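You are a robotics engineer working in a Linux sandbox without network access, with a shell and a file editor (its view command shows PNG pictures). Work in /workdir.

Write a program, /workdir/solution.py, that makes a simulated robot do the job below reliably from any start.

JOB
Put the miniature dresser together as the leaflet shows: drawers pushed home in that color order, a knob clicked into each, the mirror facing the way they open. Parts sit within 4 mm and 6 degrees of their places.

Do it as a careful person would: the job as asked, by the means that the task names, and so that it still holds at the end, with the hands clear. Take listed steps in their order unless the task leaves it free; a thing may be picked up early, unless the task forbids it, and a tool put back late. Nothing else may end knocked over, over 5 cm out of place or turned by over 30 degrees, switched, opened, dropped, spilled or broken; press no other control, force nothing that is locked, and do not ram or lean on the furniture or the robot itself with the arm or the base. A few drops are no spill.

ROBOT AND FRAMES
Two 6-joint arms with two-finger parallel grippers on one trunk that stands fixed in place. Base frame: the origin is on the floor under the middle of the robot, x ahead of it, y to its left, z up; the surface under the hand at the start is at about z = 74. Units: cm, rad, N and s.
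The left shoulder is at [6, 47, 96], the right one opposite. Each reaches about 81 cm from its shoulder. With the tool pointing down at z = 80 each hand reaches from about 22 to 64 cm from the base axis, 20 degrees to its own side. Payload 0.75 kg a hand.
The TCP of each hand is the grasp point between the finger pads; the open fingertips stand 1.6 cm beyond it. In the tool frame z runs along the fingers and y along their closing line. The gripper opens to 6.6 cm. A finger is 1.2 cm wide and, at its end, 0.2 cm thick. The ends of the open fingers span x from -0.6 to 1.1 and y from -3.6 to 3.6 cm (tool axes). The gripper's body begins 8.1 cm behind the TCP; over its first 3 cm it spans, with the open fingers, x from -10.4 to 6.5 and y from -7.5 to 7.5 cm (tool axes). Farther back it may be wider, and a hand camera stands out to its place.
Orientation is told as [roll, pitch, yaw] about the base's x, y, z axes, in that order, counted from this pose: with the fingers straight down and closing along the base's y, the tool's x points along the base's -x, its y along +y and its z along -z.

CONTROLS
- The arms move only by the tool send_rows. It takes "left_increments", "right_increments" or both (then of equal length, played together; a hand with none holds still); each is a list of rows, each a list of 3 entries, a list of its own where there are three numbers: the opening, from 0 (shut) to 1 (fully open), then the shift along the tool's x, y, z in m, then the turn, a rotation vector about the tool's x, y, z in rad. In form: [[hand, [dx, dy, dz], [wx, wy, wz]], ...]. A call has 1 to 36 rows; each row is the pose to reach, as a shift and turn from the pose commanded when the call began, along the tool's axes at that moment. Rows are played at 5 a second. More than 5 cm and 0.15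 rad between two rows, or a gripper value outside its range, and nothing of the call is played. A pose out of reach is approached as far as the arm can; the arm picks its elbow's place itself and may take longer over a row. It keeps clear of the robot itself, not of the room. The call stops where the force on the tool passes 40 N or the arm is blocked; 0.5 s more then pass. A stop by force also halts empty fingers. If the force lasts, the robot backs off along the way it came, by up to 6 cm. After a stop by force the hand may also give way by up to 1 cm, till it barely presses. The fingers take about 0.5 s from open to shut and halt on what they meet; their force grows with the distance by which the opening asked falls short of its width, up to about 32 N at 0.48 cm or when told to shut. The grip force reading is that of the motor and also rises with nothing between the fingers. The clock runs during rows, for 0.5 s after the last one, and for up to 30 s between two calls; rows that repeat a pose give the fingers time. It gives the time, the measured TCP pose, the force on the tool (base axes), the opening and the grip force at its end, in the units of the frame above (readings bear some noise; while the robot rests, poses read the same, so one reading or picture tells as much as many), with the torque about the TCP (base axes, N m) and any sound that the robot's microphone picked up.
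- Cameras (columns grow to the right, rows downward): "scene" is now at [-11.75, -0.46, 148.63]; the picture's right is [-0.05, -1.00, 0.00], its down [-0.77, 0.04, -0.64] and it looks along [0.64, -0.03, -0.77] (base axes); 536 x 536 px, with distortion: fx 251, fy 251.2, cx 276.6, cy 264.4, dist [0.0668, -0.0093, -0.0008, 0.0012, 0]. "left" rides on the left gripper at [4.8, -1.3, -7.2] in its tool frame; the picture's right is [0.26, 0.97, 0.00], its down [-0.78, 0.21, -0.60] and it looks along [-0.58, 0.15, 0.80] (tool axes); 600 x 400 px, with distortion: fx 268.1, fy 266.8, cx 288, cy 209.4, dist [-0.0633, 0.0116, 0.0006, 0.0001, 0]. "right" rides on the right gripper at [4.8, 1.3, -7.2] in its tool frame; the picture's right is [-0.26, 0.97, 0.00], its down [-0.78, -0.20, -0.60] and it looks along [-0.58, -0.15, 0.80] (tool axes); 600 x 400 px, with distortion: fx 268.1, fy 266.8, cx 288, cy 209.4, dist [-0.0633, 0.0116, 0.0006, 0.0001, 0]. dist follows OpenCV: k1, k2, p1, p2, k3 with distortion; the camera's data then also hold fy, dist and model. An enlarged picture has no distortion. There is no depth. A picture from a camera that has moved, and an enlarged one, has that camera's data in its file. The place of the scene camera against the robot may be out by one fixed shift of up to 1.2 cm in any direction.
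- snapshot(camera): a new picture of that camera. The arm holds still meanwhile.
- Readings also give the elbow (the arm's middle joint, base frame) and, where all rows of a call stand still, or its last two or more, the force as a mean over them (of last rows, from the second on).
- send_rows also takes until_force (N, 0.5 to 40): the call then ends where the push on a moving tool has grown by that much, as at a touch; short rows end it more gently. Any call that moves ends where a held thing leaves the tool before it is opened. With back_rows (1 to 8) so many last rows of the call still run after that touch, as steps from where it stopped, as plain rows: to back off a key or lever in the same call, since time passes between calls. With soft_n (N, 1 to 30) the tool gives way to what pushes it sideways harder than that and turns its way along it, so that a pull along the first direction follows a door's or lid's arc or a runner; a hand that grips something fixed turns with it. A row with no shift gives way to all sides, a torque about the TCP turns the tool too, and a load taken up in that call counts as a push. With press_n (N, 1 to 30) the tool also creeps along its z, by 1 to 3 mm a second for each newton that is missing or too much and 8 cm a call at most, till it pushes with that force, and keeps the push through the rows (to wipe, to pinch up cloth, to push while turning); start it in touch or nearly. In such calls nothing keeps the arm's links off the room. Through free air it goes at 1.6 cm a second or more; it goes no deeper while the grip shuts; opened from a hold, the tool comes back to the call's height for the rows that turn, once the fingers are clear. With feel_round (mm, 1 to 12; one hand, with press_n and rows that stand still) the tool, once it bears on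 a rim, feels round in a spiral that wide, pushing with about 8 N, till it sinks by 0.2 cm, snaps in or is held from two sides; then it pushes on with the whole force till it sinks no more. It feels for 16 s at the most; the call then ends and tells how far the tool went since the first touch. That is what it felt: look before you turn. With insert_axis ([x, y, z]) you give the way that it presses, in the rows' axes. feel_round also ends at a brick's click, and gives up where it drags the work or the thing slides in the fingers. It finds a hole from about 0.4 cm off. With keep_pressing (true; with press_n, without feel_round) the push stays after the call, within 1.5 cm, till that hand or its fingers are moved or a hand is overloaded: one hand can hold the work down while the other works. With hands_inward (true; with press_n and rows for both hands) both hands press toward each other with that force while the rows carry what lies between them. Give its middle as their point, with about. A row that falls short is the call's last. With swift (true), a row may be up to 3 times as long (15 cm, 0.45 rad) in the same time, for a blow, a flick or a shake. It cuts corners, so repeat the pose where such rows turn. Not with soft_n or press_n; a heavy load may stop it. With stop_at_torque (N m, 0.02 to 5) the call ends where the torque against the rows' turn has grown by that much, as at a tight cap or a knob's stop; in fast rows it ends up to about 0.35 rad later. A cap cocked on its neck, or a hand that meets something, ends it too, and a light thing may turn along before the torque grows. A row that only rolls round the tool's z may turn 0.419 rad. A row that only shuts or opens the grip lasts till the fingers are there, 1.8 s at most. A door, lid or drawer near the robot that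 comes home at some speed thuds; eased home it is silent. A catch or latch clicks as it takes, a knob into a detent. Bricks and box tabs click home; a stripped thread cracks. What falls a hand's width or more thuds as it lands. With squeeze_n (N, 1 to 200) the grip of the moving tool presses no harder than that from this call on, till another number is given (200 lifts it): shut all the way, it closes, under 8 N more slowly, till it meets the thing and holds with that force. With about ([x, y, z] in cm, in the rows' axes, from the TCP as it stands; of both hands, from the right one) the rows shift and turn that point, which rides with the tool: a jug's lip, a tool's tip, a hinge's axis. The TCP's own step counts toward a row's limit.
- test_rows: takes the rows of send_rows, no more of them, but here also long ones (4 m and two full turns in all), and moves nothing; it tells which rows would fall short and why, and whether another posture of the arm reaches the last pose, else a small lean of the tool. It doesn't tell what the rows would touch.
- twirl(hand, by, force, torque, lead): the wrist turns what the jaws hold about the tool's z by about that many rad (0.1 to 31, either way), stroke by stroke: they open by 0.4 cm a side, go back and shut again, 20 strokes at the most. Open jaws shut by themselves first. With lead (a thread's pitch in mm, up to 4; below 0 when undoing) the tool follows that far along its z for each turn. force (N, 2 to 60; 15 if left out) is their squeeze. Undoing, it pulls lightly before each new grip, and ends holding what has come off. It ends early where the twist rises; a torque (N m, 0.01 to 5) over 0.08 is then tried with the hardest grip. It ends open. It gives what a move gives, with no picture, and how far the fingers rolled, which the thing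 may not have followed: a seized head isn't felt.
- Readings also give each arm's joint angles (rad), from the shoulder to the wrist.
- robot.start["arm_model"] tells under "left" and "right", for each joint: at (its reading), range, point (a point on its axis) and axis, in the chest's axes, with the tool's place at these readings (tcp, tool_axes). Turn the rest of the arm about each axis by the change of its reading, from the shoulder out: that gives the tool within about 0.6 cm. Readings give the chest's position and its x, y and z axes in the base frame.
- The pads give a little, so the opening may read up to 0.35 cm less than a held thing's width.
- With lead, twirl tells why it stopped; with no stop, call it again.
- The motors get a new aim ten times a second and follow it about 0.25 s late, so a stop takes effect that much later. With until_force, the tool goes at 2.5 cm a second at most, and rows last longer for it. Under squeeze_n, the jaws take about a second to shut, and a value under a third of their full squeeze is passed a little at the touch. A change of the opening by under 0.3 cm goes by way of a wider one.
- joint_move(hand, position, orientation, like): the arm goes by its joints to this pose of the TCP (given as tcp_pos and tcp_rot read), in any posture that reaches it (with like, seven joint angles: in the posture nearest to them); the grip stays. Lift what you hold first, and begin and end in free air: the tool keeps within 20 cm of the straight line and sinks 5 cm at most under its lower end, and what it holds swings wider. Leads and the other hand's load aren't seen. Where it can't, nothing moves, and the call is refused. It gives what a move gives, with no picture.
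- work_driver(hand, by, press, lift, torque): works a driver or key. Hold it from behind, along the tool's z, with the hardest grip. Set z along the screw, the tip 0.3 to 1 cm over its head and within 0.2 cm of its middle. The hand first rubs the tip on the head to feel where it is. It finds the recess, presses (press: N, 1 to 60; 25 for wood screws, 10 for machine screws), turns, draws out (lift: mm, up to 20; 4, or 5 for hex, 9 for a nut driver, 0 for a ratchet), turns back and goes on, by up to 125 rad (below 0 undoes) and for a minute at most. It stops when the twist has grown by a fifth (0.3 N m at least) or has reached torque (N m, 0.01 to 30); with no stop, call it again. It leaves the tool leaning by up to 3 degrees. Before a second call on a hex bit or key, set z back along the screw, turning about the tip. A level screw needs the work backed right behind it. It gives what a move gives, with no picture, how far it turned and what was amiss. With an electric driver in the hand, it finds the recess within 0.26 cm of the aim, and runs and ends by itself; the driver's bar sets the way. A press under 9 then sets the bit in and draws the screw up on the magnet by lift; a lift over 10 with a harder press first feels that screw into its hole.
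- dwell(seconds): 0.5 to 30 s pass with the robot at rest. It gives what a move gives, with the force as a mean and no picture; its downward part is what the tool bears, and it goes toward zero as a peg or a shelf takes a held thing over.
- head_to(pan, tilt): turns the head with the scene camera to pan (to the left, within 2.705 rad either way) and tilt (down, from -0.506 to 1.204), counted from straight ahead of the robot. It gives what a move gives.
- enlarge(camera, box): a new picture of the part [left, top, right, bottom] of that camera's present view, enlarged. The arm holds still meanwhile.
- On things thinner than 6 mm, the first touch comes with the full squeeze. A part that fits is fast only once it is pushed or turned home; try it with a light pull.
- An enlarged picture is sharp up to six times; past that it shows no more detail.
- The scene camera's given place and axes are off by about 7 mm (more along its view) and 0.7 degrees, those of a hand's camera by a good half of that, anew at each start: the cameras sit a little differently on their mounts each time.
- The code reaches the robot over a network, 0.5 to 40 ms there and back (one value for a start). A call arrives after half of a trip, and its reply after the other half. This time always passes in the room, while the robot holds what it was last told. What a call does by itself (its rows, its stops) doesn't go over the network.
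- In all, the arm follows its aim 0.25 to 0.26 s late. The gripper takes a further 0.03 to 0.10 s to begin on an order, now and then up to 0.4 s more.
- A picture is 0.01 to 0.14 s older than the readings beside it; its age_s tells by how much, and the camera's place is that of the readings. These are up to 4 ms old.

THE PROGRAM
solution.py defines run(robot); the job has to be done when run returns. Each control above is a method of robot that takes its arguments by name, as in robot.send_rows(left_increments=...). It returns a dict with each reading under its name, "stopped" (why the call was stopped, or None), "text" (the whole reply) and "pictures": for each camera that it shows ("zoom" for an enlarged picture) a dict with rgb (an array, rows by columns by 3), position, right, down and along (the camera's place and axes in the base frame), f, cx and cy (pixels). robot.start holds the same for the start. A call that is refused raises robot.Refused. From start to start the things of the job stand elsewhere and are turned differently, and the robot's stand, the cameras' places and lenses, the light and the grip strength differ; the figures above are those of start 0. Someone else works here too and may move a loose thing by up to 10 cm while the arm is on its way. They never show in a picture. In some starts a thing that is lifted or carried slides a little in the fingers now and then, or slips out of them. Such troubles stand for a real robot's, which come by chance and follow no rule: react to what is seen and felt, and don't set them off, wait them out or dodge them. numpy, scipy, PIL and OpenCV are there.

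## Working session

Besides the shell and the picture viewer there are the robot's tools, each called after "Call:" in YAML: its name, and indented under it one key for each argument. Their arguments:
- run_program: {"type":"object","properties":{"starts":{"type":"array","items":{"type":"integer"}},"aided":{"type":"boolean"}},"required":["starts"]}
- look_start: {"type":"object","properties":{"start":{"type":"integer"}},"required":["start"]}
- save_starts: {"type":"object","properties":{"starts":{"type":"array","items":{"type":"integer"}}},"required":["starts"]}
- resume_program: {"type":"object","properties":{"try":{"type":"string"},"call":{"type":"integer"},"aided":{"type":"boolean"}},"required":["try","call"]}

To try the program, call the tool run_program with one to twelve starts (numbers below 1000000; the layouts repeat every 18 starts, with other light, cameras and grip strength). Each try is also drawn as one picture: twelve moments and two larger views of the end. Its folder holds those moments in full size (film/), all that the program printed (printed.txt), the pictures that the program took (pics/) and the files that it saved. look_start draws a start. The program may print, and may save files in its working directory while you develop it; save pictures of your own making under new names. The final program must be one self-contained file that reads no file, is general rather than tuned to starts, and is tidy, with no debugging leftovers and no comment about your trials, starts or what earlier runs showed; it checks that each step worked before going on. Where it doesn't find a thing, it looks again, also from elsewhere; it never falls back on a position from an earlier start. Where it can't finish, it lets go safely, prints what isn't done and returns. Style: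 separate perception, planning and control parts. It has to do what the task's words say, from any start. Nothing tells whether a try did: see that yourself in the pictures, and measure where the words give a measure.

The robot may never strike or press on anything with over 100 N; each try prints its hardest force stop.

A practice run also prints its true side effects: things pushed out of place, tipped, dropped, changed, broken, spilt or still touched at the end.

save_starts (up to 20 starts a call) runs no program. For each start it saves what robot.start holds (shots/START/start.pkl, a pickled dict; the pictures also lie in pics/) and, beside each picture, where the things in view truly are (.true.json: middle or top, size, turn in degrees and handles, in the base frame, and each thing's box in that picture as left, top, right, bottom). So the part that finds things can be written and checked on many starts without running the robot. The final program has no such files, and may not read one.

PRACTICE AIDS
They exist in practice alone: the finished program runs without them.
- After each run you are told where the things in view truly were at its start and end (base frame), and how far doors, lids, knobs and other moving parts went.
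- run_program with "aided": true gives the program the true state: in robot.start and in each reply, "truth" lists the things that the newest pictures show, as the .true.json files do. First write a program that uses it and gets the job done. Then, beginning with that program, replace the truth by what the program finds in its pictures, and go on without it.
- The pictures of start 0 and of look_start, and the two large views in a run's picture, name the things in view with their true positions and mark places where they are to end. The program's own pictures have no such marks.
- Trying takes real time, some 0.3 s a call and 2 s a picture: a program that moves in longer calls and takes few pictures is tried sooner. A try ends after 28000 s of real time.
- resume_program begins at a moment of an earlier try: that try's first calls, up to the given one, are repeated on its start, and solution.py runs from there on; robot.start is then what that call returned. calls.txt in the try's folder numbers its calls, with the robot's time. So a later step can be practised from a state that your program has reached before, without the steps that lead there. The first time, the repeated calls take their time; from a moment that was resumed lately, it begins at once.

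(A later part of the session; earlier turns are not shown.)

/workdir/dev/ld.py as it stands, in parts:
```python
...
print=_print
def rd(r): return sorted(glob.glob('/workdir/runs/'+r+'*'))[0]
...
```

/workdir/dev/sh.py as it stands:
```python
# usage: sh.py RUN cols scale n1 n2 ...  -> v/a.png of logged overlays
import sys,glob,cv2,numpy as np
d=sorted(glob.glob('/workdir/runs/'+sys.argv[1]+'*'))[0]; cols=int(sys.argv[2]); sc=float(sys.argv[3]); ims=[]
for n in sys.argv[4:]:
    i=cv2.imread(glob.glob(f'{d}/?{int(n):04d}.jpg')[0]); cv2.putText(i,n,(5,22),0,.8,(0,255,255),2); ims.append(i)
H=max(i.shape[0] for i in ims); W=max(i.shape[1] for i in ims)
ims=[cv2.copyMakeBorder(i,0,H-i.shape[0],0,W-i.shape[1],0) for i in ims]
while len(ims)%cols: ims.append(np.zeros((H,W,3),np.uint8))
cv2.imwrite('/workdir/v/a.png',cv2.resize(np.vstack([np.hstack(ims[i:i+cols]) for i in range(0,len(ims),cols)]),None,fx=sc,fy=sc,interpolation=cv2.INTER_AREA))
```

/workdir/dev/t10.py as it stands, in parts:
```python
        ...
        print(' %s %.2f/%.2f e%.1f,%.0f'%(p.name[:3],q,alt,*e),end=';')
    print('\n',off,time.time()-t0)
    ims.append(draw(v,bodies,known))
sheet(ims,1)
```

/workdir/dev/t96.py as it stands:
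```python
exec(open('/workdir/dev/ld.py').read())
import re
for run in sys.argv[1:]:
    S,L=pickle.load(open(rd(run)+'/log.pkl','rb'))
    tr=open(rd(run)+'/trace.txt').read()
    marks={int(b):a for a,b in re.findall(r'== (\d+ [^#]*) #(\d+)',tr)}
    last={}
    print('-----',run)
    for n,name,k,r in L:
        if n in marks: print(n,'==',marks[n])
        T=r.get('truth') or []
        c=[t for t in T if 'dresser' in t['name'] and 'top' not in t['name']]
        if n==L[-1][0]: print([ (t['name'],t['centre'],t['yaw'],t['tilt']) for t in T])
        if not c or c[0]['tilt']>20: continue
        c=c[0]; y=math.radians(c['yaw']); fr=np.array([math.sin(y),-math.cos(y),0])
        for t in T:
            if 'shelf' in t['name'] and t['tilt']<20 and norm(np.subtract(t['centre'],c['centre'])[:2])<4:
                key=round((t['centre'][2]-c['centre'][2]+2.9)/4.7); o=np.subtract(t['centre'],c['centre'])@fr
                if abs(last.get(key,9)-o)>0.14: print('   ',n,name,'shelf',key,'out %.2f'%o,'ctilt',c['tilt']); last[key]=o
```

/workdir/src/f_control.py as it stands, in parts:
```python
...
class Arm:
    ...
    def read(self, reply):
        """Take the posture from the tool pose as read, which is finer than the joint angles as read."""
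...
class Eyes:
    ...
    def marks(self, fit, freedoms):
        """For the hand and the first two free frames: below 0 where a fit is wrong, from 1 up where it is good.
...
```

```bash
cd /workdir; cat > dev/t97.py <<'E'
exec(open('/workdir/dev/ld.py').read())
S,L=pickle.load(open(rd('029_start53')+'/log.pkl','rb'))
for n,name,k,r in L:
    if n in (224,245,L[-1][0]):
        print(n,name)
        for t in r.get('truth'):
            if any(w in t['name'] for w in ('shel','dresser','board')): print('  ',t)
E
OMP_NUM_THREADS=1 python dev/t97.py | cut -c1-300; ls runs/029_start53 | grep -v "^[lsck][0-9]"
```

```text
224 enlarge
   {'name': 'miniature dresser', 'centre': [36.9, 2.8, 78.9], 'size': [13.4, 10.2, 23.4], 'yaw': -91.0, 'tilt': 91, 'foot_top_z': [73.6, 84.3]}
   {'name': 'shelf board', 'centre': [34.1, 2.9, 79.2], 'size': [11.5, 8.9, 0.5], 'yaw': -91.0, 'tilt': 89, 'foot_top_z': [74.8, 83.7]}
   {'name': 'shelf board', 'centre': [38.8, 2.9, 79.1], 'size': [11.5, 8.9, 0.5], 'yaw': -91.0, 'tilt': 89, 'foot_top_z': [74.7, 83.6]}
   {'name': 'shelf board', 'centre': [43.5, 2.8, 79.0], 'size': [11.5, 8.9, 0.5], 'yaw': -91.0, 'tilt': 89, 'foot_top_z': [74.6, 83.5]}
   {'name': 'dresser top', 'centre': [54.5, -28.4, 75.2], 'size': [14.0, 10.9, 2.4], 'yaw': 0.0, 'tilt': 0, 'foot_top_z': [74.0, 76.4]}
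245 enlarge
   {'name': 'miniature dresser', 'centre': [44.5, 2.1, 85.7], 'size': [13.4, 10.2, 23.4], 'yaw': -90.0, 'tilt': 0, 'foot_top_z': [74.0, 97.3]}
   {'name': 'shelf board', 'centre': [44.2, 2.1, 82.7], 'size': [11.5, 8.9, 0.5], 'yaw': -90.0, 'tilt': 180, 'foot_top_z': [82.5, 83.0]}
   {'name': 'shelf board', 'centre': [44.2, 2.2, 87.4], 'size': [11.5, 8.9, 0.5], 'yaw': -90.0, 'tilt': 180, 'foot_top_z': [87.2, 87.7]}
   {'name': 'shelf board', 'centre': [44.2, 2.1, 92.1], 'size': [11.5, 8.9, 0.5], 'yaw': -90.0, 'tilt': 180, 'foot_top_z': [91.9, 92.4]}
   {'name': 'dresser top', 'centre': [54.5, -28.4, 75.2], 'size': [14.0, 10.9, 2.4], 'yaw': 0.0, 'tilt': 0, 'foot_top_z': [74.0, 76.4]}
642 enlarge
   {'name': 'miniature dresser', 'centre': [45.2, 2.0, 85.7], 'size': [13.4, 10.2, 23.4], 'yaw': -92.0, 'tilt': 0, 'foot_top_z': [74.0, 97.3]}
   {'name': 'shelf board', 'centre': [45.0, 2.0, 82.7], 'size': [11.5, 8.9, 0.5], 'yaw': -92.0, 'tilt': 180, 'foot_top_z': [82.5, 83.0]}
   {'name': 'shelf board', 'centre': [44.9, 2.1, 87.4], 'size': [11.5, 8.9, 0.5], 'yaw': -92.0, 'tilt': 180, 'foot_top_z': [87.2, 87.7]}
   {'name': 'shelf board', 'centre': [44.5, 2.1, 92.1], 'size': [11.5, 8.9, 0.5], 'yaw': -92.0, 'tilt': 180, 'foot_top_z': [91.9, 92.4]}
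   {'name': 'dresser top', 'centre': [45.1, 2.0, 97.8], 'size': [14.0, 10.9, 2.4], 'yaw': -92.0, 'tilt': 0, 'foot_top_z': [96.6, 99.0]}
calls.txt
film
film.png
log.pkl
pics
printed.txt
solution.py
trace.txt
```

```bash
cd /workdir; python - <<'E'
s=open('dev/t96.py').read()
s=s.replace("        if n==L[-1][0]: print([ (t['name'],t['centre'],t['yaw'],t['tilt']) for t in T])\n","")
s=s.replace("'shelf' in t['name'] and t['tilt']<20","'shelf board' in t['name'] and (t['tilt']<20 or t['tilt']>160)").replace("if n in marks: print(n,'==',marks[n])","if n in marks and not marks[n][0:2] in ('0 ','1 ','2 ','3 ','4 '): print('[%d %s]'%(n,marks[n][:2]),end=' ')").replace("'dresser' in t['name'] and 'top' not in t['name']","t['name']=='miniature dresser'").replace("print('   ',n,name,'shelf',key,'out %.2f'%o,'ctilt',c['tilt'])","print('\\n   ',n,name,'shelf',key,'out %.2f'%o,'ctilt',c['tilt'],end=' ')").replace("print('-----',run)","print('\\n-----',run)")
open('dev/t96.py','w').write(s)
E
OMP_NUM_THREADS=1 python dev/t96.py 029_start53 029_start43 029_start49 029_start36 029_start42 029_start45 029_start46 029_start50 029_start51 029_start52 029_start57 029_start41| cut -c1-200
```

```text
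----- 029_start53
[224 5 ] 
    230 send_rows shelf 0 out 0.30 ctilt 3 
    230 send_rows shelf 1 out 0.20 ctilt 3 
    230 send_rows shelf 2 out 0.00 ctilt 3 
    233 send_rows shelf 2 out 0.20 ctilt 1 [245 6 ] [289 7 ] [322 8 ] 
    352 send_rows shelf 2 out 0.00 ctilt 3 
    353 send_rows shelf 2 out 0.90 ctilt 0 [360 9 ] [406 10] [450 11] [496 12] 
    508 send_rows shelf 2 out 0.60 ctilt 0 [534 13] [575 14] [616 15] 
----- 029_start43
[191 5 ] [208 6 ] [214 5 ] 
    225 send_rows shelf 0 out 1.00 ctilt 13 
    225 send_rows shelf 1 out -0.10 ctilt 13 
    225 send_rows shelf 2 out -1.20 ctilt 13 
    228 send_rows shelf 0 out 0.60 ctilt 6 
    228 send_rows shelf 1 out 0.10 ctilt 6 
    228 send_rows shelf 2 out -0.40 ctilt 6 
    231 send_rows shelf 0 out 0.30 ctilt 2 
    231 send_rows shelf 2 out 0.21 ctilt 2 
    238 send_rows shelf 1 out 0.30 ctilt 0 
    238 send_rows shelf 2 out 0.60 ctilt 0 [241 6 ] [287 7 ] [328 8 ] [379 9 ] [428 10] [472 11] 
    485 send_rows shelf 2 out 0.40 ctilt 0 [513 12] [553 13] [611 14] [664 15] 
----- 029_start49
[233 5 ] 
    239 send_rows shelf 0 out 0.30 ctilt 3 
    239 send_rows shelf 1 out 0.20 ctilt 3 
    239 send_rows shelf 2 out 0.01 ctilt 3 
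    242 send_rows shelf 2 out 0.20 ctilt 1 [254 6 ] [299 7 ] [336 8 ] 
    363 send_rows shelf 2 out 0.00 ctilt 2 
    364 send_rows shelf 2 out 0.50 ctilt 0 [371 9 ] [425 10] [480 11] [495 11] [518 11] [538 11] [558 11] [578 11] [598 11] 
----- 029_start36
[158 5 ] 
    164 send_rows shelf 0 out 0.40 ctilt 4 
    164 send_rows shelf 1 out 0.10 ctilt 4 
    164 send_rows shelf 2 out -0.30 ctilt 4 
    167 send_rows shelf 0 out 0.20 ctilt 1 
    167 send_rows shelf 2 out 0.10 ctilt 1 [179 6 ] [227 7 ] 
    257 send_rows shelf 1 out 0.30 ctilt 0 [264 8 ] [303 9 ] [344 9 ] [398 10] 
    443 send_rows shelf 2 out 0.30 ctilt 0 [455 11] [511 12] [548 13] [589 14] [627 15] 
----- 029_start42
[181 5 ] 
    215 send_rows shelf 0 out 0.40 ctilt 2 
    215 send_rows shelf 1 out 0.20 ctilt 2 
    215 send_rows shelf 2 out 0.10 ctilt 2 
    221 send_rows shelf 0 out 0.20 ctilt 1 
    221 send_rows shelf 2 out 0.30 ctilt 1 [230 6 ] [259 7 ] [300 8 ] [335 9 ] [393 10] [448 11] [485 12] [546 13] [582 14] [622 15] [642 15] 
----- 029_start45
[186 5 ] 
    192 send_rows shelf 0 out 0.40 ctilt 3 
    192 send_rows shelf 1 out 0.20 ctilt 3 
    192 send_rows shelf 2 out -0.00 ctilt 3 
    198 send_rows shelf 2 out 0.20 ctilt 0 
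    199 send_rows shelf 0 out 0.20 ctilt 0 [207 6 ] [253 7 ] [292 8 ] [347 9 ] [403 10] [455 11] [508 12] [543 13] [581 14] [619 15] 
----- 029_start46
[268 5 ] [272 5 ] 
    287 send_rows shelf 0 out 0.30 ctilt 2 
    287 send_rows shelf 1 out 0.30 ctilt 2 
    287 send_rows shelf 2 out 0.30 ctilt 2 [302 6 ] [347 7 ] [382 8 ] [423 9 ] [477 10] [522 10] [547 10] [566 11] [604 12] [608 12] [620 12] [630 12] [643 12] [655 12] [668 12] 
----- 029_start50
[203 5 ] 
    209 send_rows shelf 0 out 0.30 ctilt 2 
    209 send_rows shelf 1 out 0.20 ctilt 2 
    209 send_rows shelf 2 out 0.20 ctilt 2 [224 6 ] [274 7 ] 
    302 send_rows shelf 1 out 0.40 ctilt 0 
    302 send_rows shelf 2 out 0.40 ctilt 0 [309 8 ] [342 9 ] [375 10] [414 11] 
    425 send_rows shelf 1 out 0.20 ctilt 0 [432 11] [452 11] [472 11] [495 11] [515 11] [538 11] [578 12] [618 13] [655 14] [695 15] 
----- 029_start51
[227 5 ] 
    233 send_rows shelf 0 out 0.30 ctilt 2 
    233 send_rows shelf 1 out 0.20 ctilt 2 
    233 send_rows shelf 2 out 0.10 ctilt 2 
    239 send_rows shelf 2 out 0.30 ctilt 0 [248 6 ] [296 7 ] [335 8 ] 
    355 send_rows shelf 1 out 0.40 ctilt 0 [375 9 ] [433 10] [473 11] [522 12] [563 13] [599 14] [651 15] 
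----- 029_start52
[160 5 ] 
    182 send_rows shelf 0 out 0.40 ctilt 3 
    182 send_rows shelf 1 out 0.20 ctilt 3 
    182 send_rows shelf 2 out 0.00 ctilt 3 
    185 send_rows shelf 2 out 0.20 ctilt 1 
    188 send_rows shelf 0 out 0.20 ctilt 0 [197 6 ] [226 7 ] 
    254 send_rows shelf 0 out 0.40 ctilt 2 
    254 send_rows shelf 2 out 0.00 ctilt 2 
    255 send_rows shelf 2 out 0.30 ctilt 0 [261 8 ] [299 9 ] [333 10] [373 11] 
    399 send_rows shelf 0 out 0.20 ctilt 0 [410 12] [455 13] [493 14] [531 15] 
----- 029_start57
[209 5 ] 
    215 send_rows shelf 0 out 0.30 ctilt 3 
    215 send_rows shelf 1 out 0.10 ctilt 3 
    215 send_rows shelf 2 out -0.00 ctilt 3 
    218 send_rows shelf 1 out 0.30 ctilt 1 
    218 send_rows shelf 2 out 0.20 ctilt 1 [230 6 ] [258 7 ] 
    284 send_rows shelf 2 out 0.50 ctilt 0 [291 8 ] 
    325 send_rows shelf 2 out 0.30 ctilt 0 [332 9 ] [385 10] [427 11] [462 12] [502 13] [538 14] [574 15] 
----- 029_start41
[237 5 ] [239 5 ] 
    253 send_rows shelf 0 out 0.30 ctilt 2 
    253 send_rows shelf 1 out 0.30 ctilt 2 
    253 send_rows shelf 2 out 0.20 ctilt 2 [268 6 ] [318 7 ] 
    348 send_rows shelf 2 out 0.00 ctilt 2 
    349 send_rows shelf 2 out 0.20 ctilt 0 [356 8 ] [392 9 ] [445 10] [489 11] [520 11] [541 11] [562 11] [583 11] [604 11] [625 11] 
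```

```bash
cd /workdir; cat src/e_planning.py
```

```text
# ======================================================================================
# Planning: free space, grips and moves
# ======================================================================================

BACK_OFF = 4.5
CHASSIS_FRONT, CHASSIS_TOP, CHASSIS_MARGIN = 17.0, 83.0, 1.1
CHASSIS = Frame(np.eye(4), None, Shape("chassis", [block((-20, CHASSIS_FRONT), (-70, 70), (40, CHASSIS_TOP), ROBOT)]))
# What the robot keeps off its forearm, and what it keeps off its chassis: balls (x, y, z, radius) in the tool frame.
HAND_CORNERS = np.array([(-10.6, y, z, 0) for y in (-2.6, 2.6) for z in (-16, -10)] + [(0, y, -11.2, 0) for y in (-7.7, 7.7)])
HAND_BULK = np.array([(x, y, z, 0.5) for x, z in ((-10, -9.8), (-10, -11.4), (-10, -13), (-7, -15)) for y in (-2, 2)]
                     + [(0, y, z, 0.5) for y in (-7.2, 7.2) for z in (-8.5, -10.7)]
                     + [(0, 0, z, radius) for z, radius in ((0, 1.8), (-4.5, 2.6), (-13.5, 3.9), (-17, 3.7), (-20, 3.0))] + [(4.7, 0, -9, 1.5)])
SIGHT_LINE = np.linspace((4.8, 0, -7.2), PINCH, 7)[1:5]


def hand_balls(width):
    """The hand as balls (x, y, z, radius) in the tool frame; the fingers are points along their edges."""
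    sections = np.vstack([(1.65, -0.35, 1.0, 0.0, 0.25), FINGER_SECTIONS[1:]])[::-1]
    balls = []
    for z in (1.65, 0.8, 0.0, -1.0, -2.0, -3.2, -4.6, -6.2):
        low, high, inner, outer = (np.interp(z, sections[:, 0], sections[:, k]) for k in range(1, 5))
        balls += [(x, side * (width / 2 + y), z, 0) for side in (-1, 1)
                  for x, y in ((low, inner), (high, inner), (low, outer), (high, outer), ((low + high) / 2, outer))]
    balls += [(x, y, -10, 2.3) for x, y in ((-1.2, 6), (0.3, 6), (-2.2, 3.8), (0.8, 4), (-3.5, 1.5), (1.5, 1.5)) for y in (-y, y)]
    balls += [(0, 0, z, 4.2) for z in (-13.5, -17, -20)]
    balls += [(x, y, z, 2.5) for x, z in ((-5.5, -12.5), (-8.6, -11.8), (-8.6, -14.2), (4.7, -9)) for y in (-1.2, 1.2)]
    return np.array(balls, float)


def arm_balls(model, postures, carried):
    """Centres (..., n, 3) and radii of the balls that ride on the tool, followed by those of the forearm."""
    elbow, wrist, tool, _ = model.links(postures)
    forearm = elbow[..., None, :] + np.linspace(0, 0.87, 8)[:, None] * (wrist - elbow)[..., None, :]
    return np.concatenate([apply_each(tool, carried[:, :3]), forearm], -2), np.r_[carried[:, 3], np.full(8, 4.0)]


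def skin(bodies, spacing=2.4):
    """Points all over the boxes of some bodies."""
    points = []
    for body in bodies:
        for low, high in body.shape.boxes:
            counts = np.ceil((high - low) / spacing).astype(int) + 1
            grid = np.stack(np.meshgrid(*(np.linspace(a, b, n) for a, b, n in zip(low, high, counts))), -1).reshape(-1, 3)
            points.append(apply(body.world, grid[((grid == low) | (grid == high)).any(1)]))
    points = np.vstack(points)
    return points[np.unique(np.rint(points / (0.3 * spacing)), axis=0, return_index=True)[1]]


def strain(model, postures, give=0.0):
    """A cost that is near 0 for easy postures, rises toward the robot's own limits and is infinite beyond them.

    The limits keep some room in hand, of which `give` (rad) may be used up.
    """
    margin = np.minimum(postures - JOINT_LOW, JOINT_HIGH - postures)
    elbow, wrist, tool, _ = Kinematics.links(model, postures)
    corners, bulk = (apply_each(tool, balls[:, :3]) for balls in (HAND_CORNERS, HAND_BULK))
    corners, back = corners - wrist[..., None, :], unit(elbow - wrist)[..., None, :]
    apart = np.linalg.norm(corners - back * np.maximum((corners * back).sum(-1, keepdims=True), 0), axis=-1).min(-1) - 4
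    outside = np.maximum(bulk[..., ::2] - (CHASSIS_FRONT, CHASSIS_TOP) - CHASSIS_MARGIN, 0)
    apart = np.minimum(apart, 2 * (np.linalg.norm(outside, axis=-1) - HAND_BULK[:, 3]).min(-1))
    cost = np.exp(-np.maximum(margin, 0) / (0.1, 0.1, 0.25, 0.1, 0.15, 0.1)) @ (2, 2, 6, 2, 2, 2) + np.exp(-np.maximum(apart, 0))
    return np.where((margin > -give).all(-1) & (apart > -10 * give), cost, np.inf)


class Space:
    """The room that one arm has among some bodies and the other arm, with a finger opening and perhaps a load."""

    def __init__(self, model, bodies, width, other=None, load=None):
        self.model, self.other = model, other
        self.obstacles = Obstacles([*bodies, CHASSIS])
        self.carried = hand_balls(width)
        if load is not None:
            self.carried = np.vstack([self.carried, np.insert(load, 3, 0, 1)])

    def gaps(self, postures):
        """How far the whole arm, and how far its bulky parts, stay from the bodies."""
        centres, radii = arm_balls(self.model, postures, self.carried)
        gaps = self.obstacles.distance(centres) - radii
        return np.array([gaps.min(-1), gaps[..., radii > 0].min(-1)])

    def clearance(self, postures):
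        """How far the arm stays from the bodies and from the other arm."""
        centres, radii = arm_balls(self.model, postures, self.carried)
        nearest = (self.obstacles.distance(centres) - radii).min(-1)
        if self.other is not None:
            for centre, radius in zip(*self.other):
                if np.linalg.norm(np.clip(centre, centres.min((0, 1)), centres.max((0, 1))) - centre) < 14:
                    nearest = np.minimum(nearest, (np.linalg.norm(centres - centre, axis=-1) - radii).min(-1) - radius - 1)
        return nearest

    def dense(self, corners, step=3.0, turn_step=0.115):
        """Postures along straight joint moves through the corners, near enough together to be rows."""
        path = [corners[0]]
        for start, end in zip(corners, corners[1:]):
            shares = np.linspace(0, 1, 25)
            tools = self.model.tool(start + shares[:, None] * (end - start))
            cosines = (np.einsum("nij,nij->n", tools[1:, :3, :3], tools[:-1, :3, :3]) - 1) / 2
            lengths = np.maximum(np.linalg.norm(np.diff(tools[:, :3, 3], axis=0), axis=1) / step, np.arccos(np.clip(cosines, -1, 1)) / turn_step)
            lengths = np.r_[0, np.cumsum(np.maximum(lengths, np.abs(end - start).max() / 24 / 0.2) + 1e-6)]
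            marks = np.linspace(0, lengths[-1], math.ceil(lengths[-1]) + 1)[1:]
            path += list(start + np.interp(marks, lengths, shares)[:, None] * (end - start))

    def free(self, path, ends, margin):
        """Whether a path keeps the margin, and stays above low clutter, except as it leaves and nears its ends."""
        tools, strained = self.model.tool(path), np.isinf(strain(self.model, path))
        away = [np.linalg.norm(tools[:, :3, 3] - tools[k, :3, 3], axis=1) for k in (0, -1)]
        if (strained & (away[0] > 5 * strained[0])).any():
            return False
        aside = np.min([np.linalg.norm(tools[:, :2, 3] - tools[k, :2, 3], axis=1) for k in (0, -1)], 0)
        lowest = (tools[:, 2, :3] @ self.carried[:, :3].T - self.carried[:, 3]).min(1) + tools[:, 2, 3]
        if ((lowest < TABLE + CLUTTER_HEIGHT) & (aside > 4)).any():
            return False
        needed = np.minimum(margin, np.minimum(*(end - 0.2 + 0.15 * distance for end, distance in zip(ends, away))))
        return all((self.clearance(path[k::3]) >= needed[k::3]).all() for k in range(min(3, len(path))))

    def raised(self, posture):
        """Postures above and behind this one."""
        tool = self.model.tool(posture)
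        inward = unit((self.model.shoulder - tool[:3, 3]) * (1, 1, 0))
        steps = [Z * 5, Z * 10, Z * 16, -tool[:3, 2] * 6, -tool[:3, 2] * 12, Z * 10 + inward * 4, Z * 18 + inward * 8, Z * 26 + inward * 12]
        postures, reached = self.model.solve(np.array([shift(*step) @ tool for step in steps]))
        nearby = [q for q in postures[reached] if np.abs(q - posture).max() < 1.2]
        return nearby + [posture - (0, lean, 0, 0, 0, 0) for lean in (0.2, 0.45) if len(nearby) < 5]

    def route(self, start, goal, margins=(2.5, 1.3)):
        """A free path of postures from start to goal, or None."""
        ends = self.clearance(np.array([start, goal]))
        options = [[q for q in (start, a, b, goal) if q is not None]
                   for a in [None, *self.raised(start)] for b in [None, *self.raised(goal)]]
        random = np.random.default_rng(0)
        for corners in [options[k] for k in random.integers(len(options), size=160)]:
            middle = (corners[1] + corners[-2]) / 2 + random.normal((0, -0.3, 0, 0, 0, 0), (0.3, 0.25, 0.3, 0.4, 0.4, 0.4))
            options.append(corners[:len(corners) // 2] + [middle] + corners[len(corners) // 2:])
        options.sort(key=lambda corners: np.linalg.norm(np.diff(corners, axis=0) * (1, 1, 1, 0.4, 0.5, 0.3), axis=1).sum() + 0.15 * len(corners))
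        for margin in margins:
            for corners in options:
                path = self.dense(corners)
                if self.free(path, ends, margin):
                    return path
        return None

    def straight(self, tools):
        """The postures for a row of tool poses, or None if the arm cannot run through them."""
        postures, reached = self.model.solve(np.array(tools))
        smooth = len(tools) < 2 or np.abs(np.diff(postures, axis=0)).max() < 0.6
        return postures if reached.all() and smooth and np.isfinite(strain(self.model, postures)).all() else None


class Grip:
    """A way to hold a part: the tool's pose in the part's frame, the width held and the opening to come with."""

    def __init__(self, tool, width, opening, cost):
        self.tool, self.width, self.opening, self.cost = tool, width, opening, cost


def pinches(spots, closing, approach, tilts, width, opening, depth=0.7, view=0.4, cost=0.0):
    """Grips at these spots, leaning about the closing line. `view` is the cost of having the camera on the lower side."""
    grips = []
    for spot, tilt, side in itertools.product(spots, np.radians(tilts), (-1, 1)):
        along = turn(closing * tilt) @ approach
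        tool = frame(along, np.cross(side * closing, along))
        tool[:3, 3] = spot - tool[:3, :3] @ (PINCH[0], 0, PINCH[2] - depth)
        lower = np.sign(round(tool[:3, 0] @ approach, 3))
        grips.append(Grip(tool, width, opening, cost + 0.8 * tilt ** 2 + 0.5 * (abs(view) + view * lower)))
    return grips


def edge_pinches(spots, closing, approach, tilts, width, opening, cost=0.0):
    """Grips in which the fingertips reach as far as the spots, along the approach, and no farther."""
    return [grip for tilt in tilts for grip in pinches(np.array(spots) - approach * 0.5 * abs(math.sin(math.radians(tilt))),
                                                       closing, approach, [tilt], width, opening, 0.0, cost=cost)]


def grips_of(shape):
    """All the ways in which a part of this shape may be held, but for its symmetry."""
    some, many = range(-45, 46, 15), range(-70, 71, 10)
    if shape is SHELF:
        return (pinches([(0, 2.2 - DEPTH / 2, 0)], Z, Y, range(-30, 31, 10), 0.5, 2.2)
                + pinches([(0, 1.3 - DEPTH / 2, 0)], Z, Y, range(-45, 46, 5), 0.5, 2.2, cost=0.8))
    if shape is KNOB:
        return (pinches([(0, 0, 1.25)], X, -Z, range(-40, 41, 10), 1.7, 3.0, 0.45, -0.6)
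                + pinches([(0, 0, 1.25)], X, -Z, [-70, -60, -50, 50, 60, 70], 1.7, 3.0, 0.36, -0.6)
                + pinches([(0, 0, 1.2)], X, -Z, [-150, -135, -120, -105, 105, 120, 135, 150], 1.7, 3.0, 0.25, -0.6))
    if shape is TOP:
        return [grip for tilt in range(-60, 61, 10) for grip in edge_pinches([(0, BOSS_Y, PLATE + 0.18 + abs(tilt) / 300)], Y, -Z, [tilt], 2.3, 4.2)]
    if shape is MIRROR:
        return pinches([(0, 0, 6.6)], Y, -Z, many, 0.75, 2.6) + pinches([(0, 0, 4.63)], X, -Z, many, 5.8, 6.6, 0.3, cost=2)
    if shape is CARCASS:
        walls = (-5.86, 5.86)
        return (pinches([(x, FRONT + 1.5, z) for x in walls for z in BAYS[1:3]], X, Y, some, 0.88, 3.0, view=0)
                + pinches([(x, 0, CROWN - 1.5) for x in walls], X, -Z, some, 0.88, 3.0, view=0)
                + pinches([(0, BACK + 0.25, CROWN - 1.5)], Y, -Z, some, 0.5, 2.6, view=0))
    flat = turn(X * -FINGER_TAPER)
    grips = pinches([(0, 1.5, -0.07)], flat @ Z, flat @ Y, range(-30, 31, 10), 3.8, 5.8)
    grips += edge_pinches([(0, 0.6, 0)], Z, Y, range(-30, 31, 10), 4.0, 5.8, 3.0)
    for pitch in np.radians([10, 18]):
        grips += pinches([(0, 0.3 + 2.3 * pitch, 0)], turn(X * pitch) @ Z, turn(X * pitch) @ Y, range(-30, 31, 15), 4.1, 6.2, cost=3.5 + 15 * pitch)
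    for tilt, y, z in ((40, 4.5, 1.0), (45, 4.0, 1.0), (45, 4.3, 0.7), (50, 3.6, 1.0), (50, 4.15, 0.45), (55, 3.25, 1.0), (55, 3.9, 0.2), (60, 3.6, 0.1)):
        grips += pinches([(x, y, z) for x in (-5, 5)], X, Y, [-tilt], 0.4, 2.2, view=1.0, cost=0.5 * y + 2 * z - 2)
    grips += pinches([(x, 4.5, 1.0) for x in (-5, 5)], X, -Z, (-45, -15, 15), 0.4, 2.2, cost=2)
    return grips + [grip for side in (-1, 1) for grip in pinches([(4.6 * side, 0.6, 0)], Z, Y, [45 * side], 4.0, 5.8, 0.3, cost=4)]


def drawer_pokes():
    """Poses of the shut fingers just in front of a drawer."""
    pokes = []
    for x in (0, -2.4, 2.4):
        spot = [(x, -0.25, -0.7)]
        for poke in edge_pinches(spot, X, Y, (-30, -40, -50), 0, 0) + edge_pinches(spot, Z, Y, range(-30, 31, 10), 0, 0):
            poke.cost += abs(x)
            pokes.append(poke)
    return pokes


def twins_of(shape):
    """The turns that leave a shape as it is."""
    if shape is SHELF:
        return np.array([np.eye(4)] + [spin(axis, np.pi) for axis in (X, Y, Z)])
    if shape is KNOB:
        return np.array([spin(Z, angle) for angle in np.arange(16) * np.pi / 8])
    return np.eye(4)[None]


class Place:
    """A pose for a part, perhaps in a hole or slot of a base. It gets there by a straight stroke from the direction `out`."""

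    def __init__(self, world, stroke, cost=0.0, out=Z, base=None):
        self.world, self.cost, self.out, self.lift, self.base = world, cost, out, shift(*(stroke * out)), base


class Seat:
    """Where a part is to sit in another. Heights count from there, along the way by which the part comes out."""

    # Per shape: the direction out, the heights of the first touch and of letting go, and how far in it is surely inside.
    KINDS = {SHELF: (-Y, BACK - FRONT, 0, 0.25), TOP: (Z, 0.77, 0, 0.39), KNOB: (Z, PEG, 0, 0.39), MIRROR: (Z, TAB, 0, 0.6),
             **dict.fromkeys(DRAWERS, (-Y, BACK - FRONT + OVERHANG, 5.6, 1.5))}
    AIMS = ((0, 0), (0, 0), (0, 0.12), (0, -0.12), (0.12, 0), (-0.12, 0))

    def __init__(self, base, local, shape, twin=np.eye(4)):
        self.frame, self.shape, self.base = Frame(local @ twin, base), shape, base
        while self.base.parent is not None:
            self.base = self.base.parent
        out, self.depth, self.release, sure = self.KINDS[shape]
        self.depth = SLOT_DEPTH if base.shape is RACK else self.depth
        out = np.rint(out @ twin[:3, :3])
        self.tip, self.inside, self.allowance = frame(out, X, out * (shape.hull @ out).min()), self.depth - sure, np.zeros(3)
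< truncated lines 250-300 >
...self.grip, self.start, self.place, self.twin, self.last = arm, grip, start, place, twin, last
        self.end = place.world @ twin


class MovePlanner:
    """Chooses arm and grip for bringing a part to one of some places, by way of other places if need be."""

    REGRIP = 4.0

    def __init__(self, scene, arms, part, grips=None):
        self.part, self.arms, self.twins = part, arms, twins_of(part.shape)
        self.family = scene.family(part) or [part]
        self.others = [body for body in scene.solids() if body not in self.family]
        own = Obstacles(self.family)
        self.grips = []
        for grip in grips or grips_of(part.shape):
            balls = hand_balls(grip.opening)
            if part is arms[0].held or (own.distance(apply(part.world @ grip.tool, balls[:, :3])) - balls[:, 3]).min() > 0.05:
                self.grips.append(grip)
        self.tools = np.array([grip.tool for grip in self.grips])

    def postures(self, place):
        """Postures at the grip, backed off and lifted: (arm, grip, twin, 3, 6)."""
        tools = (place.world @ self.twins)[None] @ self.tools[:, None]
        stages = np.stack([tools, tools @ shift(z=-BACK_OFF), place.lift @ tools], -3)
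        return np.array([arm.model.solve(stages)[0] for arm in self.arms])

    def reach_costs(self, place):
        postures = self.postures(place)
        costs = np.array([strain(arm.model, q).max(-1) for arm, q in zip(self.arms, postures)])
        costs[np.ptp(postures, axis=-2).max(-1) > 1.0] = np.inf
        if self.part.shape is CARCASS:
            tools, middle = place.world @ self.tools, apply(place.world, (0, 0.8, 12))
            lever = np.abs((np.cross(middle - tools[:, :3, 3], Z) * tools[:, :3, 1]).sum(1))
            costs += np.where(lever < 7, 0.02 * lever ** 2, np.inf)[:, None]
        return costs

    def room_costs(self, place, costs):
        """The reach costs, raised for grips that are tight or blocked, or in which the hand's camera is blind."""
        postures, tools = self.postures(place), (place.world @ self.twins)[None] @ self.tools[:, None]
        costs += 3 * (Obstacles(self.others).distance(apply_each(tools, SIGHT_LINE)).min(-1) < 0.5)
        for a, arm in enumerate(self.arms):
            for opening in {grip.opening for grip in self.grips}:
                chosen = np.isfinite(costs[a]) & np.array([grip.opening == opening for grip in self.grips])[:, None]
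                if chosen.any():
                    room, beside_bulk = Space(arm.model, self.others, opening).gaps(postures[a][chosen]).min(-1)
                    costs[a][chosen] += np.where(room > 0.08, 1.5 * np.exp(-np.maximum(room, 0) / 0.5) + 2.5 * np.exp(-np.maximum(beside_bulk, 0)), np.inf)
        return costs

    def taking_costs(self):
        """What it costs to take the part where it is: (arm, grip)."""
        start = Place(self.part.world, 3.0)
        return self.room_costs(start, self.reach_costs(start)).min(-1)

    def effort(self, place=None):
        """The cost of the best grip that takes the part where it is and, if a place is given, suits that too."""
        costs = self.taking_costs() + [grip.cost for grip in self.grips]
        return (costs if place is None else costs + self.room_costs(place, self.reach_costs(place)).min(-1)).min()

    def touches(self, place):
        """The arms and grips with which the part can be reached at a place, best first."""
        costs = self.room_costs(place, self.reach_costs(place))[..., 0] + [grip.cost for grip in self.grips]
        costs += 0.3 * np.linalg.norm(self.postures(place)[:, :, 0, 0] - [[arm.q] for arm in self.arms], axis=-1)
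        order = np.argsort(costs, axis=None)[:np.isfinite(costs).sum()]
        return [(self.arms[a], self.grips[g]) for a, g in zip(*np.unravel_index(order, costs.shape))]

    def onward(self, places, last):
        """The moves of a part that is held already, best first."""
        costs = np.array([self.room_costs(place, self.reach_costs(place))[0, 0] + place.cost for place in places]).ravel()
        for k in np.argsort(costs)[:np.isfinite(costs).sum()]:
            place, twin = divmod(k, len(self.twins))
            yield Move(self.arms[0], self.grips[0], self.part.world, places[place], self.twins[twin], last)

    def moves(self, goals, stops, lift, setbacks):
        """The first moves of the best plans, best first. After setbacks other grips get their chance."""
        places = [Place(self.part.world, lift), *goals, *stops]
        full = np.array([self.reach_costs(place) for place in places])
        extra = np.array([place.cost for place in places])
        grip_costs = np.tile([grip.cost for grip in self.grips], len(self.arms))
        grip_costs += setbacks * np.random.default_rng(setbacks).random(len(grip_costs))
        is_goal, checked = np.array([place in goals for place in places]), set()
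        while True:
            table = full.min(-1).reshape(len(places), -1)
            remaining, rounds = np.where(is_goal, extra, np.inf), []
            for _ in range(3 if stops else 1):
                arrival = table + remaining[:, None]
                arrival[0] = np.inf
                totals = table + arrival.min(0) + grip_costs
                rounds.append((totals.argmin(1), arrival.argmin(0)))
                remaining = np.where(is_goal, extra, totals.min(1) + self.REGRIP + extra)
            if not np.isfinite(remaining[0]):
                return
            chain = [0]
            for best_grip, best_place in reversed(rounds):
                if not is_goal[chain[-1]]:
                    chain.append(best_place[best_grip[chain[-1]]])
            if set(chain) <= checked:
                a, g = divmod(rounds[-1][0][0], len(self.grips))
                first, second = (self.twins[full[k, a, g].argmin()] for k in chain[:2])
                yield Move(self.arms[a], self.grips[g], self.part.world @ first, places[chain[1]], second, bool(is_goal[chain[1]]))
                full[chain[1], a, g] = np.inf
            for k in set(chain) - checked:
                full[k] = self.room_costs(places[k], full[k])
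                checked.add(k)


def swing(space, hull, grip, start, end):
    """Tool poses that carry the carcass low over the bench between two resting poses, never face down; or None."""
    random = np.random.default_rng(0)
    whole = turn_vector(end[:3, :3] @ start[:3, :3].T)
    turns = [whole] + [whole - 2 * np.pi * unit(whole)] * (norm(whole) > 2.2)
    first, final = (apply(matrix, CARCASS.centre)[:2] for matrix in (start, end))
    plans = [(0.3 * height + 0.1 * norm(aside) + abs(share - 0.5), vector, height, (first + final) / 2 + aside, share)
             for vector in turns for height in (2.0, 4.0, 7.0, 11.0)
             for aside, share in [(np.zeros(2), 0.5), *zip(random.normal(0, 6, (40, 2)), random.choice([0, 0.15, 0.35, 0.5, 0.65, 0.85, 1], 40))]]
    for _, vector, height, via, share in sorted(plans, key=lambda plan: plan[0]):
        keys = np.array([(*first, 0, 0), (*first, 0, height), (*via, share, height), (*final, 1, height), (*final, 1, 2.0)])
        poses = []
        for a, b in zip(keys, keys[1:]):
            count = math.ceil(max(norm(b[:2] - a[:2]) / 1.6, abs(b[3] - a[3]) / 1.0, abs(b[2] - a[2]) * norm(vector) / 0.08))
            for x, y, done, lifted in np.linspace(a, b, count + 1)[1:]:
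                rotation = turn(vector * done) @ start[:3, :3]
                middle = rotation @ CARCASS.centre
                poses.append(pose(rotation, (x - middle[0], y - middle[1], TABLE + lifted - (hull @ rotation[2]).min())))
        poses = np.array(poses)
        postures = space.straight(poses @ grip.tool)
        if postures is not None and (poses[:, 2, 1] < max(0.06, start[2, 1] + 0.01)).all():
            needed = np.minimum(1.2, space.clearance(postures[:1])[0] - 0.3 + 0.2 * np.arange(len(poses)))
            if all((space.clearance(postures[k::4]) > needed[k::4]).all() for k in range(min(4, len(poses)))):
                return poses
    return None


def viewpoints(space, mount, target, distances=(16, 21, 27)):
    """Free postures from which the hand's camera sees a point in the upper half of its picture, easiest first."""
    tools = []
    aim = turn(X * -0.25)
    for distance, rise, bearing, roll in itertools.product(distances, (45, 62, 80), range(0, 360, 30), range(0, 360, 45)):
        rise, bearing, roll = np.radians([rise, bearing, roll])
        sight = -np.array([math.cos(rise) * math.cos(bearing), math.cos(rise) * math.sin(bearing), math.sin(rise)])
        tools.append(frame(sight, np.cross(sight, Z), target - distance * sight) @ spin(Z, roll) @ pose(aim) @ inverse(mount))
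    postures = space.model.solve(np.array(tools))[0]
    costs = strain(space.model, postures) + 0.1 * np.abs(postures[:, [3, 5]]).sum(1)
    order = np.argsort(costs)[:min(240, np.isfinite(costs).sum())]
    return postures[order][space.clearance(postures[order]) > 3.0] if len(order) else postures[:0]


def spots_shown(scene, camera, spots):
    """Which of the spots a hand's camera at this pose shows, near enough and clear of its fingers."""
    x, y, z = apply(inverse(camera), spots).T
    return (np.abs(x) < 0.8 * z) & (y > -0.65 * z) & (y < 0.05 * z) & (z < 36) & scene.in_sight(camera[:3, 3], spots)


class Site:
    """The strip of bench, up to the sill, where the dresser is built.

    The carcass first lies there with its feet toward the robot. Then it stands facing the robot, far
    enough from the chassis for a hand to reach the lowest drawer.
    """

    WIDTH, LYING_LENGTH, STAND_X = 14.0, 24.0, 45.5
    DRESSER = Shape("dresser", [block((-7.5, 7.5), (-6, 6.5), (0, CROWN + PLATE), UNKNOWN)])

    def __init__(self, x, y):
        self.x, self.y = x, y

    def lying(self):
        return resting(CARCASS, CARCASS.stances[1][0], -np.pi / 2, (self.x + CARCASS.centre[2], self.y))

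    def standing(self, x=STAND_X, yaw=0.0):
        return resting(CARCASS, Z, yaw - np.pi / 2, (x, self.y))

    def dresser(self):
        return Frame(self.standing(), None, self.DRESSER)

    def distance(self, points, length=60.0):
        outside = np.abs(points[..., :2] - (self.x + length / 2, self.y)) - (length / 2, self.WIDTH / 2)
        return np.linalg.norm(np.maximum(outside, 0), axis=-1)

    def covers(self, part, length=60.0):
        return self.distance(skin([part], 1.0), length).min() < 1.8

    def blockers(self, scene, arms):
        """The loose parts that lie on the site, or that could not be taken once the dresser stands there."""
        def hemmed_in(part):
            planner = MovePlanner(scene, arms, part)
            planner.others = [body for body in planner.others if not body.under(scene.carcass)]
            without = planner.effort()
            planner.others.append(self.dresser())
            return planner.effort() > without + (2 if part.shape is KNOB else 4)

        return [part for part in scene.loose() if part in scene.drawers + scene.knobs and (self.covers(part) or hemmed_in(part))]

    @classmethod
    def choose(cls, scene, arms):
        """The site that the arms reach best and that takes the least clearing."""
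        fixtures = skin([body for body in (scene.rack, scene.holder, scene.top) if body in scene.known])
        shelves = MovePlanner(scene, arms[1:], Frame(np.eye(4), None, SHELF))
        grip_costs = [grip.cost for grip in shelves.grips]
        removal = {part: min(20, MovePlanner(scene, arms, part).effort())
                   for part in scene.loose() if part in scene.drawers + scene.knobs}
        best = (np.inf, None)
        for x, y in itertools.product(np.arange(19.0, 33), np.arange(-14.0, 18)):
            site = cls(x, y)
            plinth = np.c_[np.full(5, x + 2.5), y + np.linspace(-7, 7, 5)]
            if site.distance(fixtures).min() < 1.8 or x + cls.LYING_LENGTH > scene.sill.world[0, 3] - 3 or scene.room_at(plinth).min() < 0.4:
                continue
            farthest = Place(shift(y=2) @ site.lying() @ SHELF_SEATS[-1], 11)
            cost = 0.15 * abs(y) + min(90, 5 * (shelves.reach_costs(farthest)[0].min(-1) + grip_costs).min())
            cost += sum(2 + removal[part] * site.covers(part, cls.LYING_LENGTH) for part in removal if site.covers(part))
            best = min(best, (cost, site), key=lambda entry: entry[0])
        return best[1]


def free_places(scene, part, seed=0, site=None, count=70):
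    """Some places where a part can rest, on the bare bench or on the rack, and off the site if one is given.

    A knob is laid on its side, or let go aslant so that it tips onto it.
    """
    shape = part.shape
    others = Obstacles([body for body in scene.known if not body.under(part) and body not in (scene.bench, scene.rack)])
    spots = np.vstack([part.middle[:2], scene.CELLS[::2, ::2][scene.room_at(scene.CELLS[::2, ::2]) > 2.5]])
    spots = np.insert(spots, 2, 0, 1)
    if shape is not KNOB:
        spots = np.vstack([spots, apply(shift(z=-TABLE) @ scene.rack.world, [(x, y, RACK_HEIGHT) for x in (-1, 1, 3) for y in (-1.5, 0, 1.5)])])
    ups = [shape.stances[2 * (shape is KNOB)][0]]
    if shape in DRAWERS and part.world[2, 2] > 0.9:
        ups.append(shape.stances[1][0])
    if shape is KNOB and site is not None:
        ups.append(unit((1, 0, 0.6)))
    turned = [resting(shape, up, yaw, (0, 0)) for up in ups for yaw in np.arange(12) * np.pi / 6]
    worlds = np.array([shift(*spot) @ world for spot in spots for world in turned])
    points = apply_each(worlds, apply(inverse(part.world), skin([part], 3.0)))
    off_rack = Obstacles([scene.rack]).distance(points)
    on_rack = (points[..., 2].min(1) > TABLE + 1) & (off_rack < 0.3).any(1)
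    allowed = on_rack | ((scene.room_at(points).min(1) > 0.8) & (off_rack.min(1) > 1.0))
    if site is not None:
        allowed &= (site.distance(points).min(1) > 2.5) & (Obstacles([site.dresser()]).distance(points).min(1) > 7) & ~on_rack
    worlds, rooms = worlds[allowed], others.distance(points[allowed]).min(1)
    costs = np.where(rooms > 1.0, 4 * np.exp(-rooms / 2.5) + 0.03 * np.linalg.norm(worlds[:, :3, 3] - part.middle, axis=1), np.inf)
    costs += 0.3 * np.maximum(worlds[:, 0, 3] - scene.sill.world[0, 3] + 11, 0)
    order = np.argsort(costs + 6 * np.random.default_rng(seed).random(len(costs)))[:min(count, np.isfinite(costs).sum())]
    return [Place(worlds[k], 3.0, costs[k] + (shape is KNOB) * (4 + 5 * abs(worlds[k, 2, 2]))) for k in order]


def free_seats(scene, part):
    """The empty holes of the holder for a knob, or the empty slots of the rack for a shelf or the mirror."""
    base = scene.holder if part.shape is KNOB else scene.rack
    worlds = holder_places(base) if part.shape is KNOB else [base.world @ slot for slot in rack_slots(part.shape)]
    taken = [other.world[:2, 3] for other in scene.loose() if other is not base]
    return [Place(world, 3.4, base=base) for world in worlds if base in scene.known and all(norm(spot - world[:2, 3]) > 2 for spot in taken)]
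```

```bash
cd /workdir; awk '/^== 8/{f=1} /^== 9/{f=0} f' runs/029_start53/trace.txt | cut -c1-200; python dev/sh.py 029_start53 1 1 $(awk '/^== 8/{f=1} /^== 9/{f=0} f' runs/029_start53/trace.txt | grep look | tail -2 | sed 's/.*#\([0-9]*\) .*/\1/')
```

```text
== 8 fit the green drawer  #322 t=533 real=1027
   plan green left last=True from [36. 32. 82.] along [ 0.26 -0.44 -0.86] to [36.  2. 90.] along [ 0.86 -0.5  -0.08] cam [-0.5  -0.87  0.05] 3.4s
   #324 look l 0.92/229 hand 0.10 0.4 | green q0.98 0.14 0.1  1.4s 
   #327 fingers (0,) -> 3.83
   #333 look l 0.83/308 0.87/599 hand 0.11 0.3 | green q0.78 0.14 0.6 | carcass q0.86 0.08 0.4  4.5s 
        seen [ 0.07  0.16 11.89 -0.66 -0.29  0.26]
   #334 guide [-0.12  0.11 10.25 -0.25 -0.12 -0.31] [-3.5, 6.7, 3.9] w3.83
   #336 look l 0.82/313 0.89/585 hand 0.04 0.1 | green q0.78 0.00 0.1 | carcass q0.86 0.05 0.3  4.4s 
        seen [-0.13  0.15 10.22 -0.13 -0.03 -0.37]
   #337 guide [-0.11  0.12  9.21  0.01 -0.12 -0.38] [-3.2, 6.3, 3.7] w3.83
   #338 guide [-0.06  0.26  9.88  0.05  0.11 -0.09] [2.6, -6.3, -7.2] w3.83
   #339 guide [-0.03  0.29  9.23  0.09 -0.1   0.05] [-2.5, 6.4, 3.9] w3.83
   #340 guide [ 0.08  0.22  7.63 -0.35 -0.06  0.05] [1.4, -7.3, -7.1] w3.83
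   #342 look l 0.78/321 0.86/569 hand 0.06 0.2 | green q0.69 0.02 0.4 | carcass q0.86 0.09 0.4  33.2s 
        seen [ 0.11  0.25  7.65 -0.16 -0.29  0.14]
   #343 guide [ 0.05 -0.    3.1  -0.33 -0.31  0.01] [-4.0, 6.4, 4.4] w3.83
   #345 look l 0.77/272 0.84/530 hand 0.05 0.2 | green q0.63 0.07 0.7 | carcass q0.81 0.07 0.3  45.8s 
        seen [ 0.14 -0.06  3.12 -0.95 -0.62  0.2 ]
   #346 fingers (5.8,) -> 5.82
   #350 look l 0.79/326 0.83/651 hand 0.11 0.5 | green q0.81 0.17 0.3 | carcass q0.77 0.09 0.2  4.2s 
   #355 look l 0.63/318 0.74/614 hand 0.04 0.0 | green q0.73 0.13 1.8 | carcass q0.73 0.06 0.3  10.2s 
   #360 survey missing [] moved [] 3.4s
```

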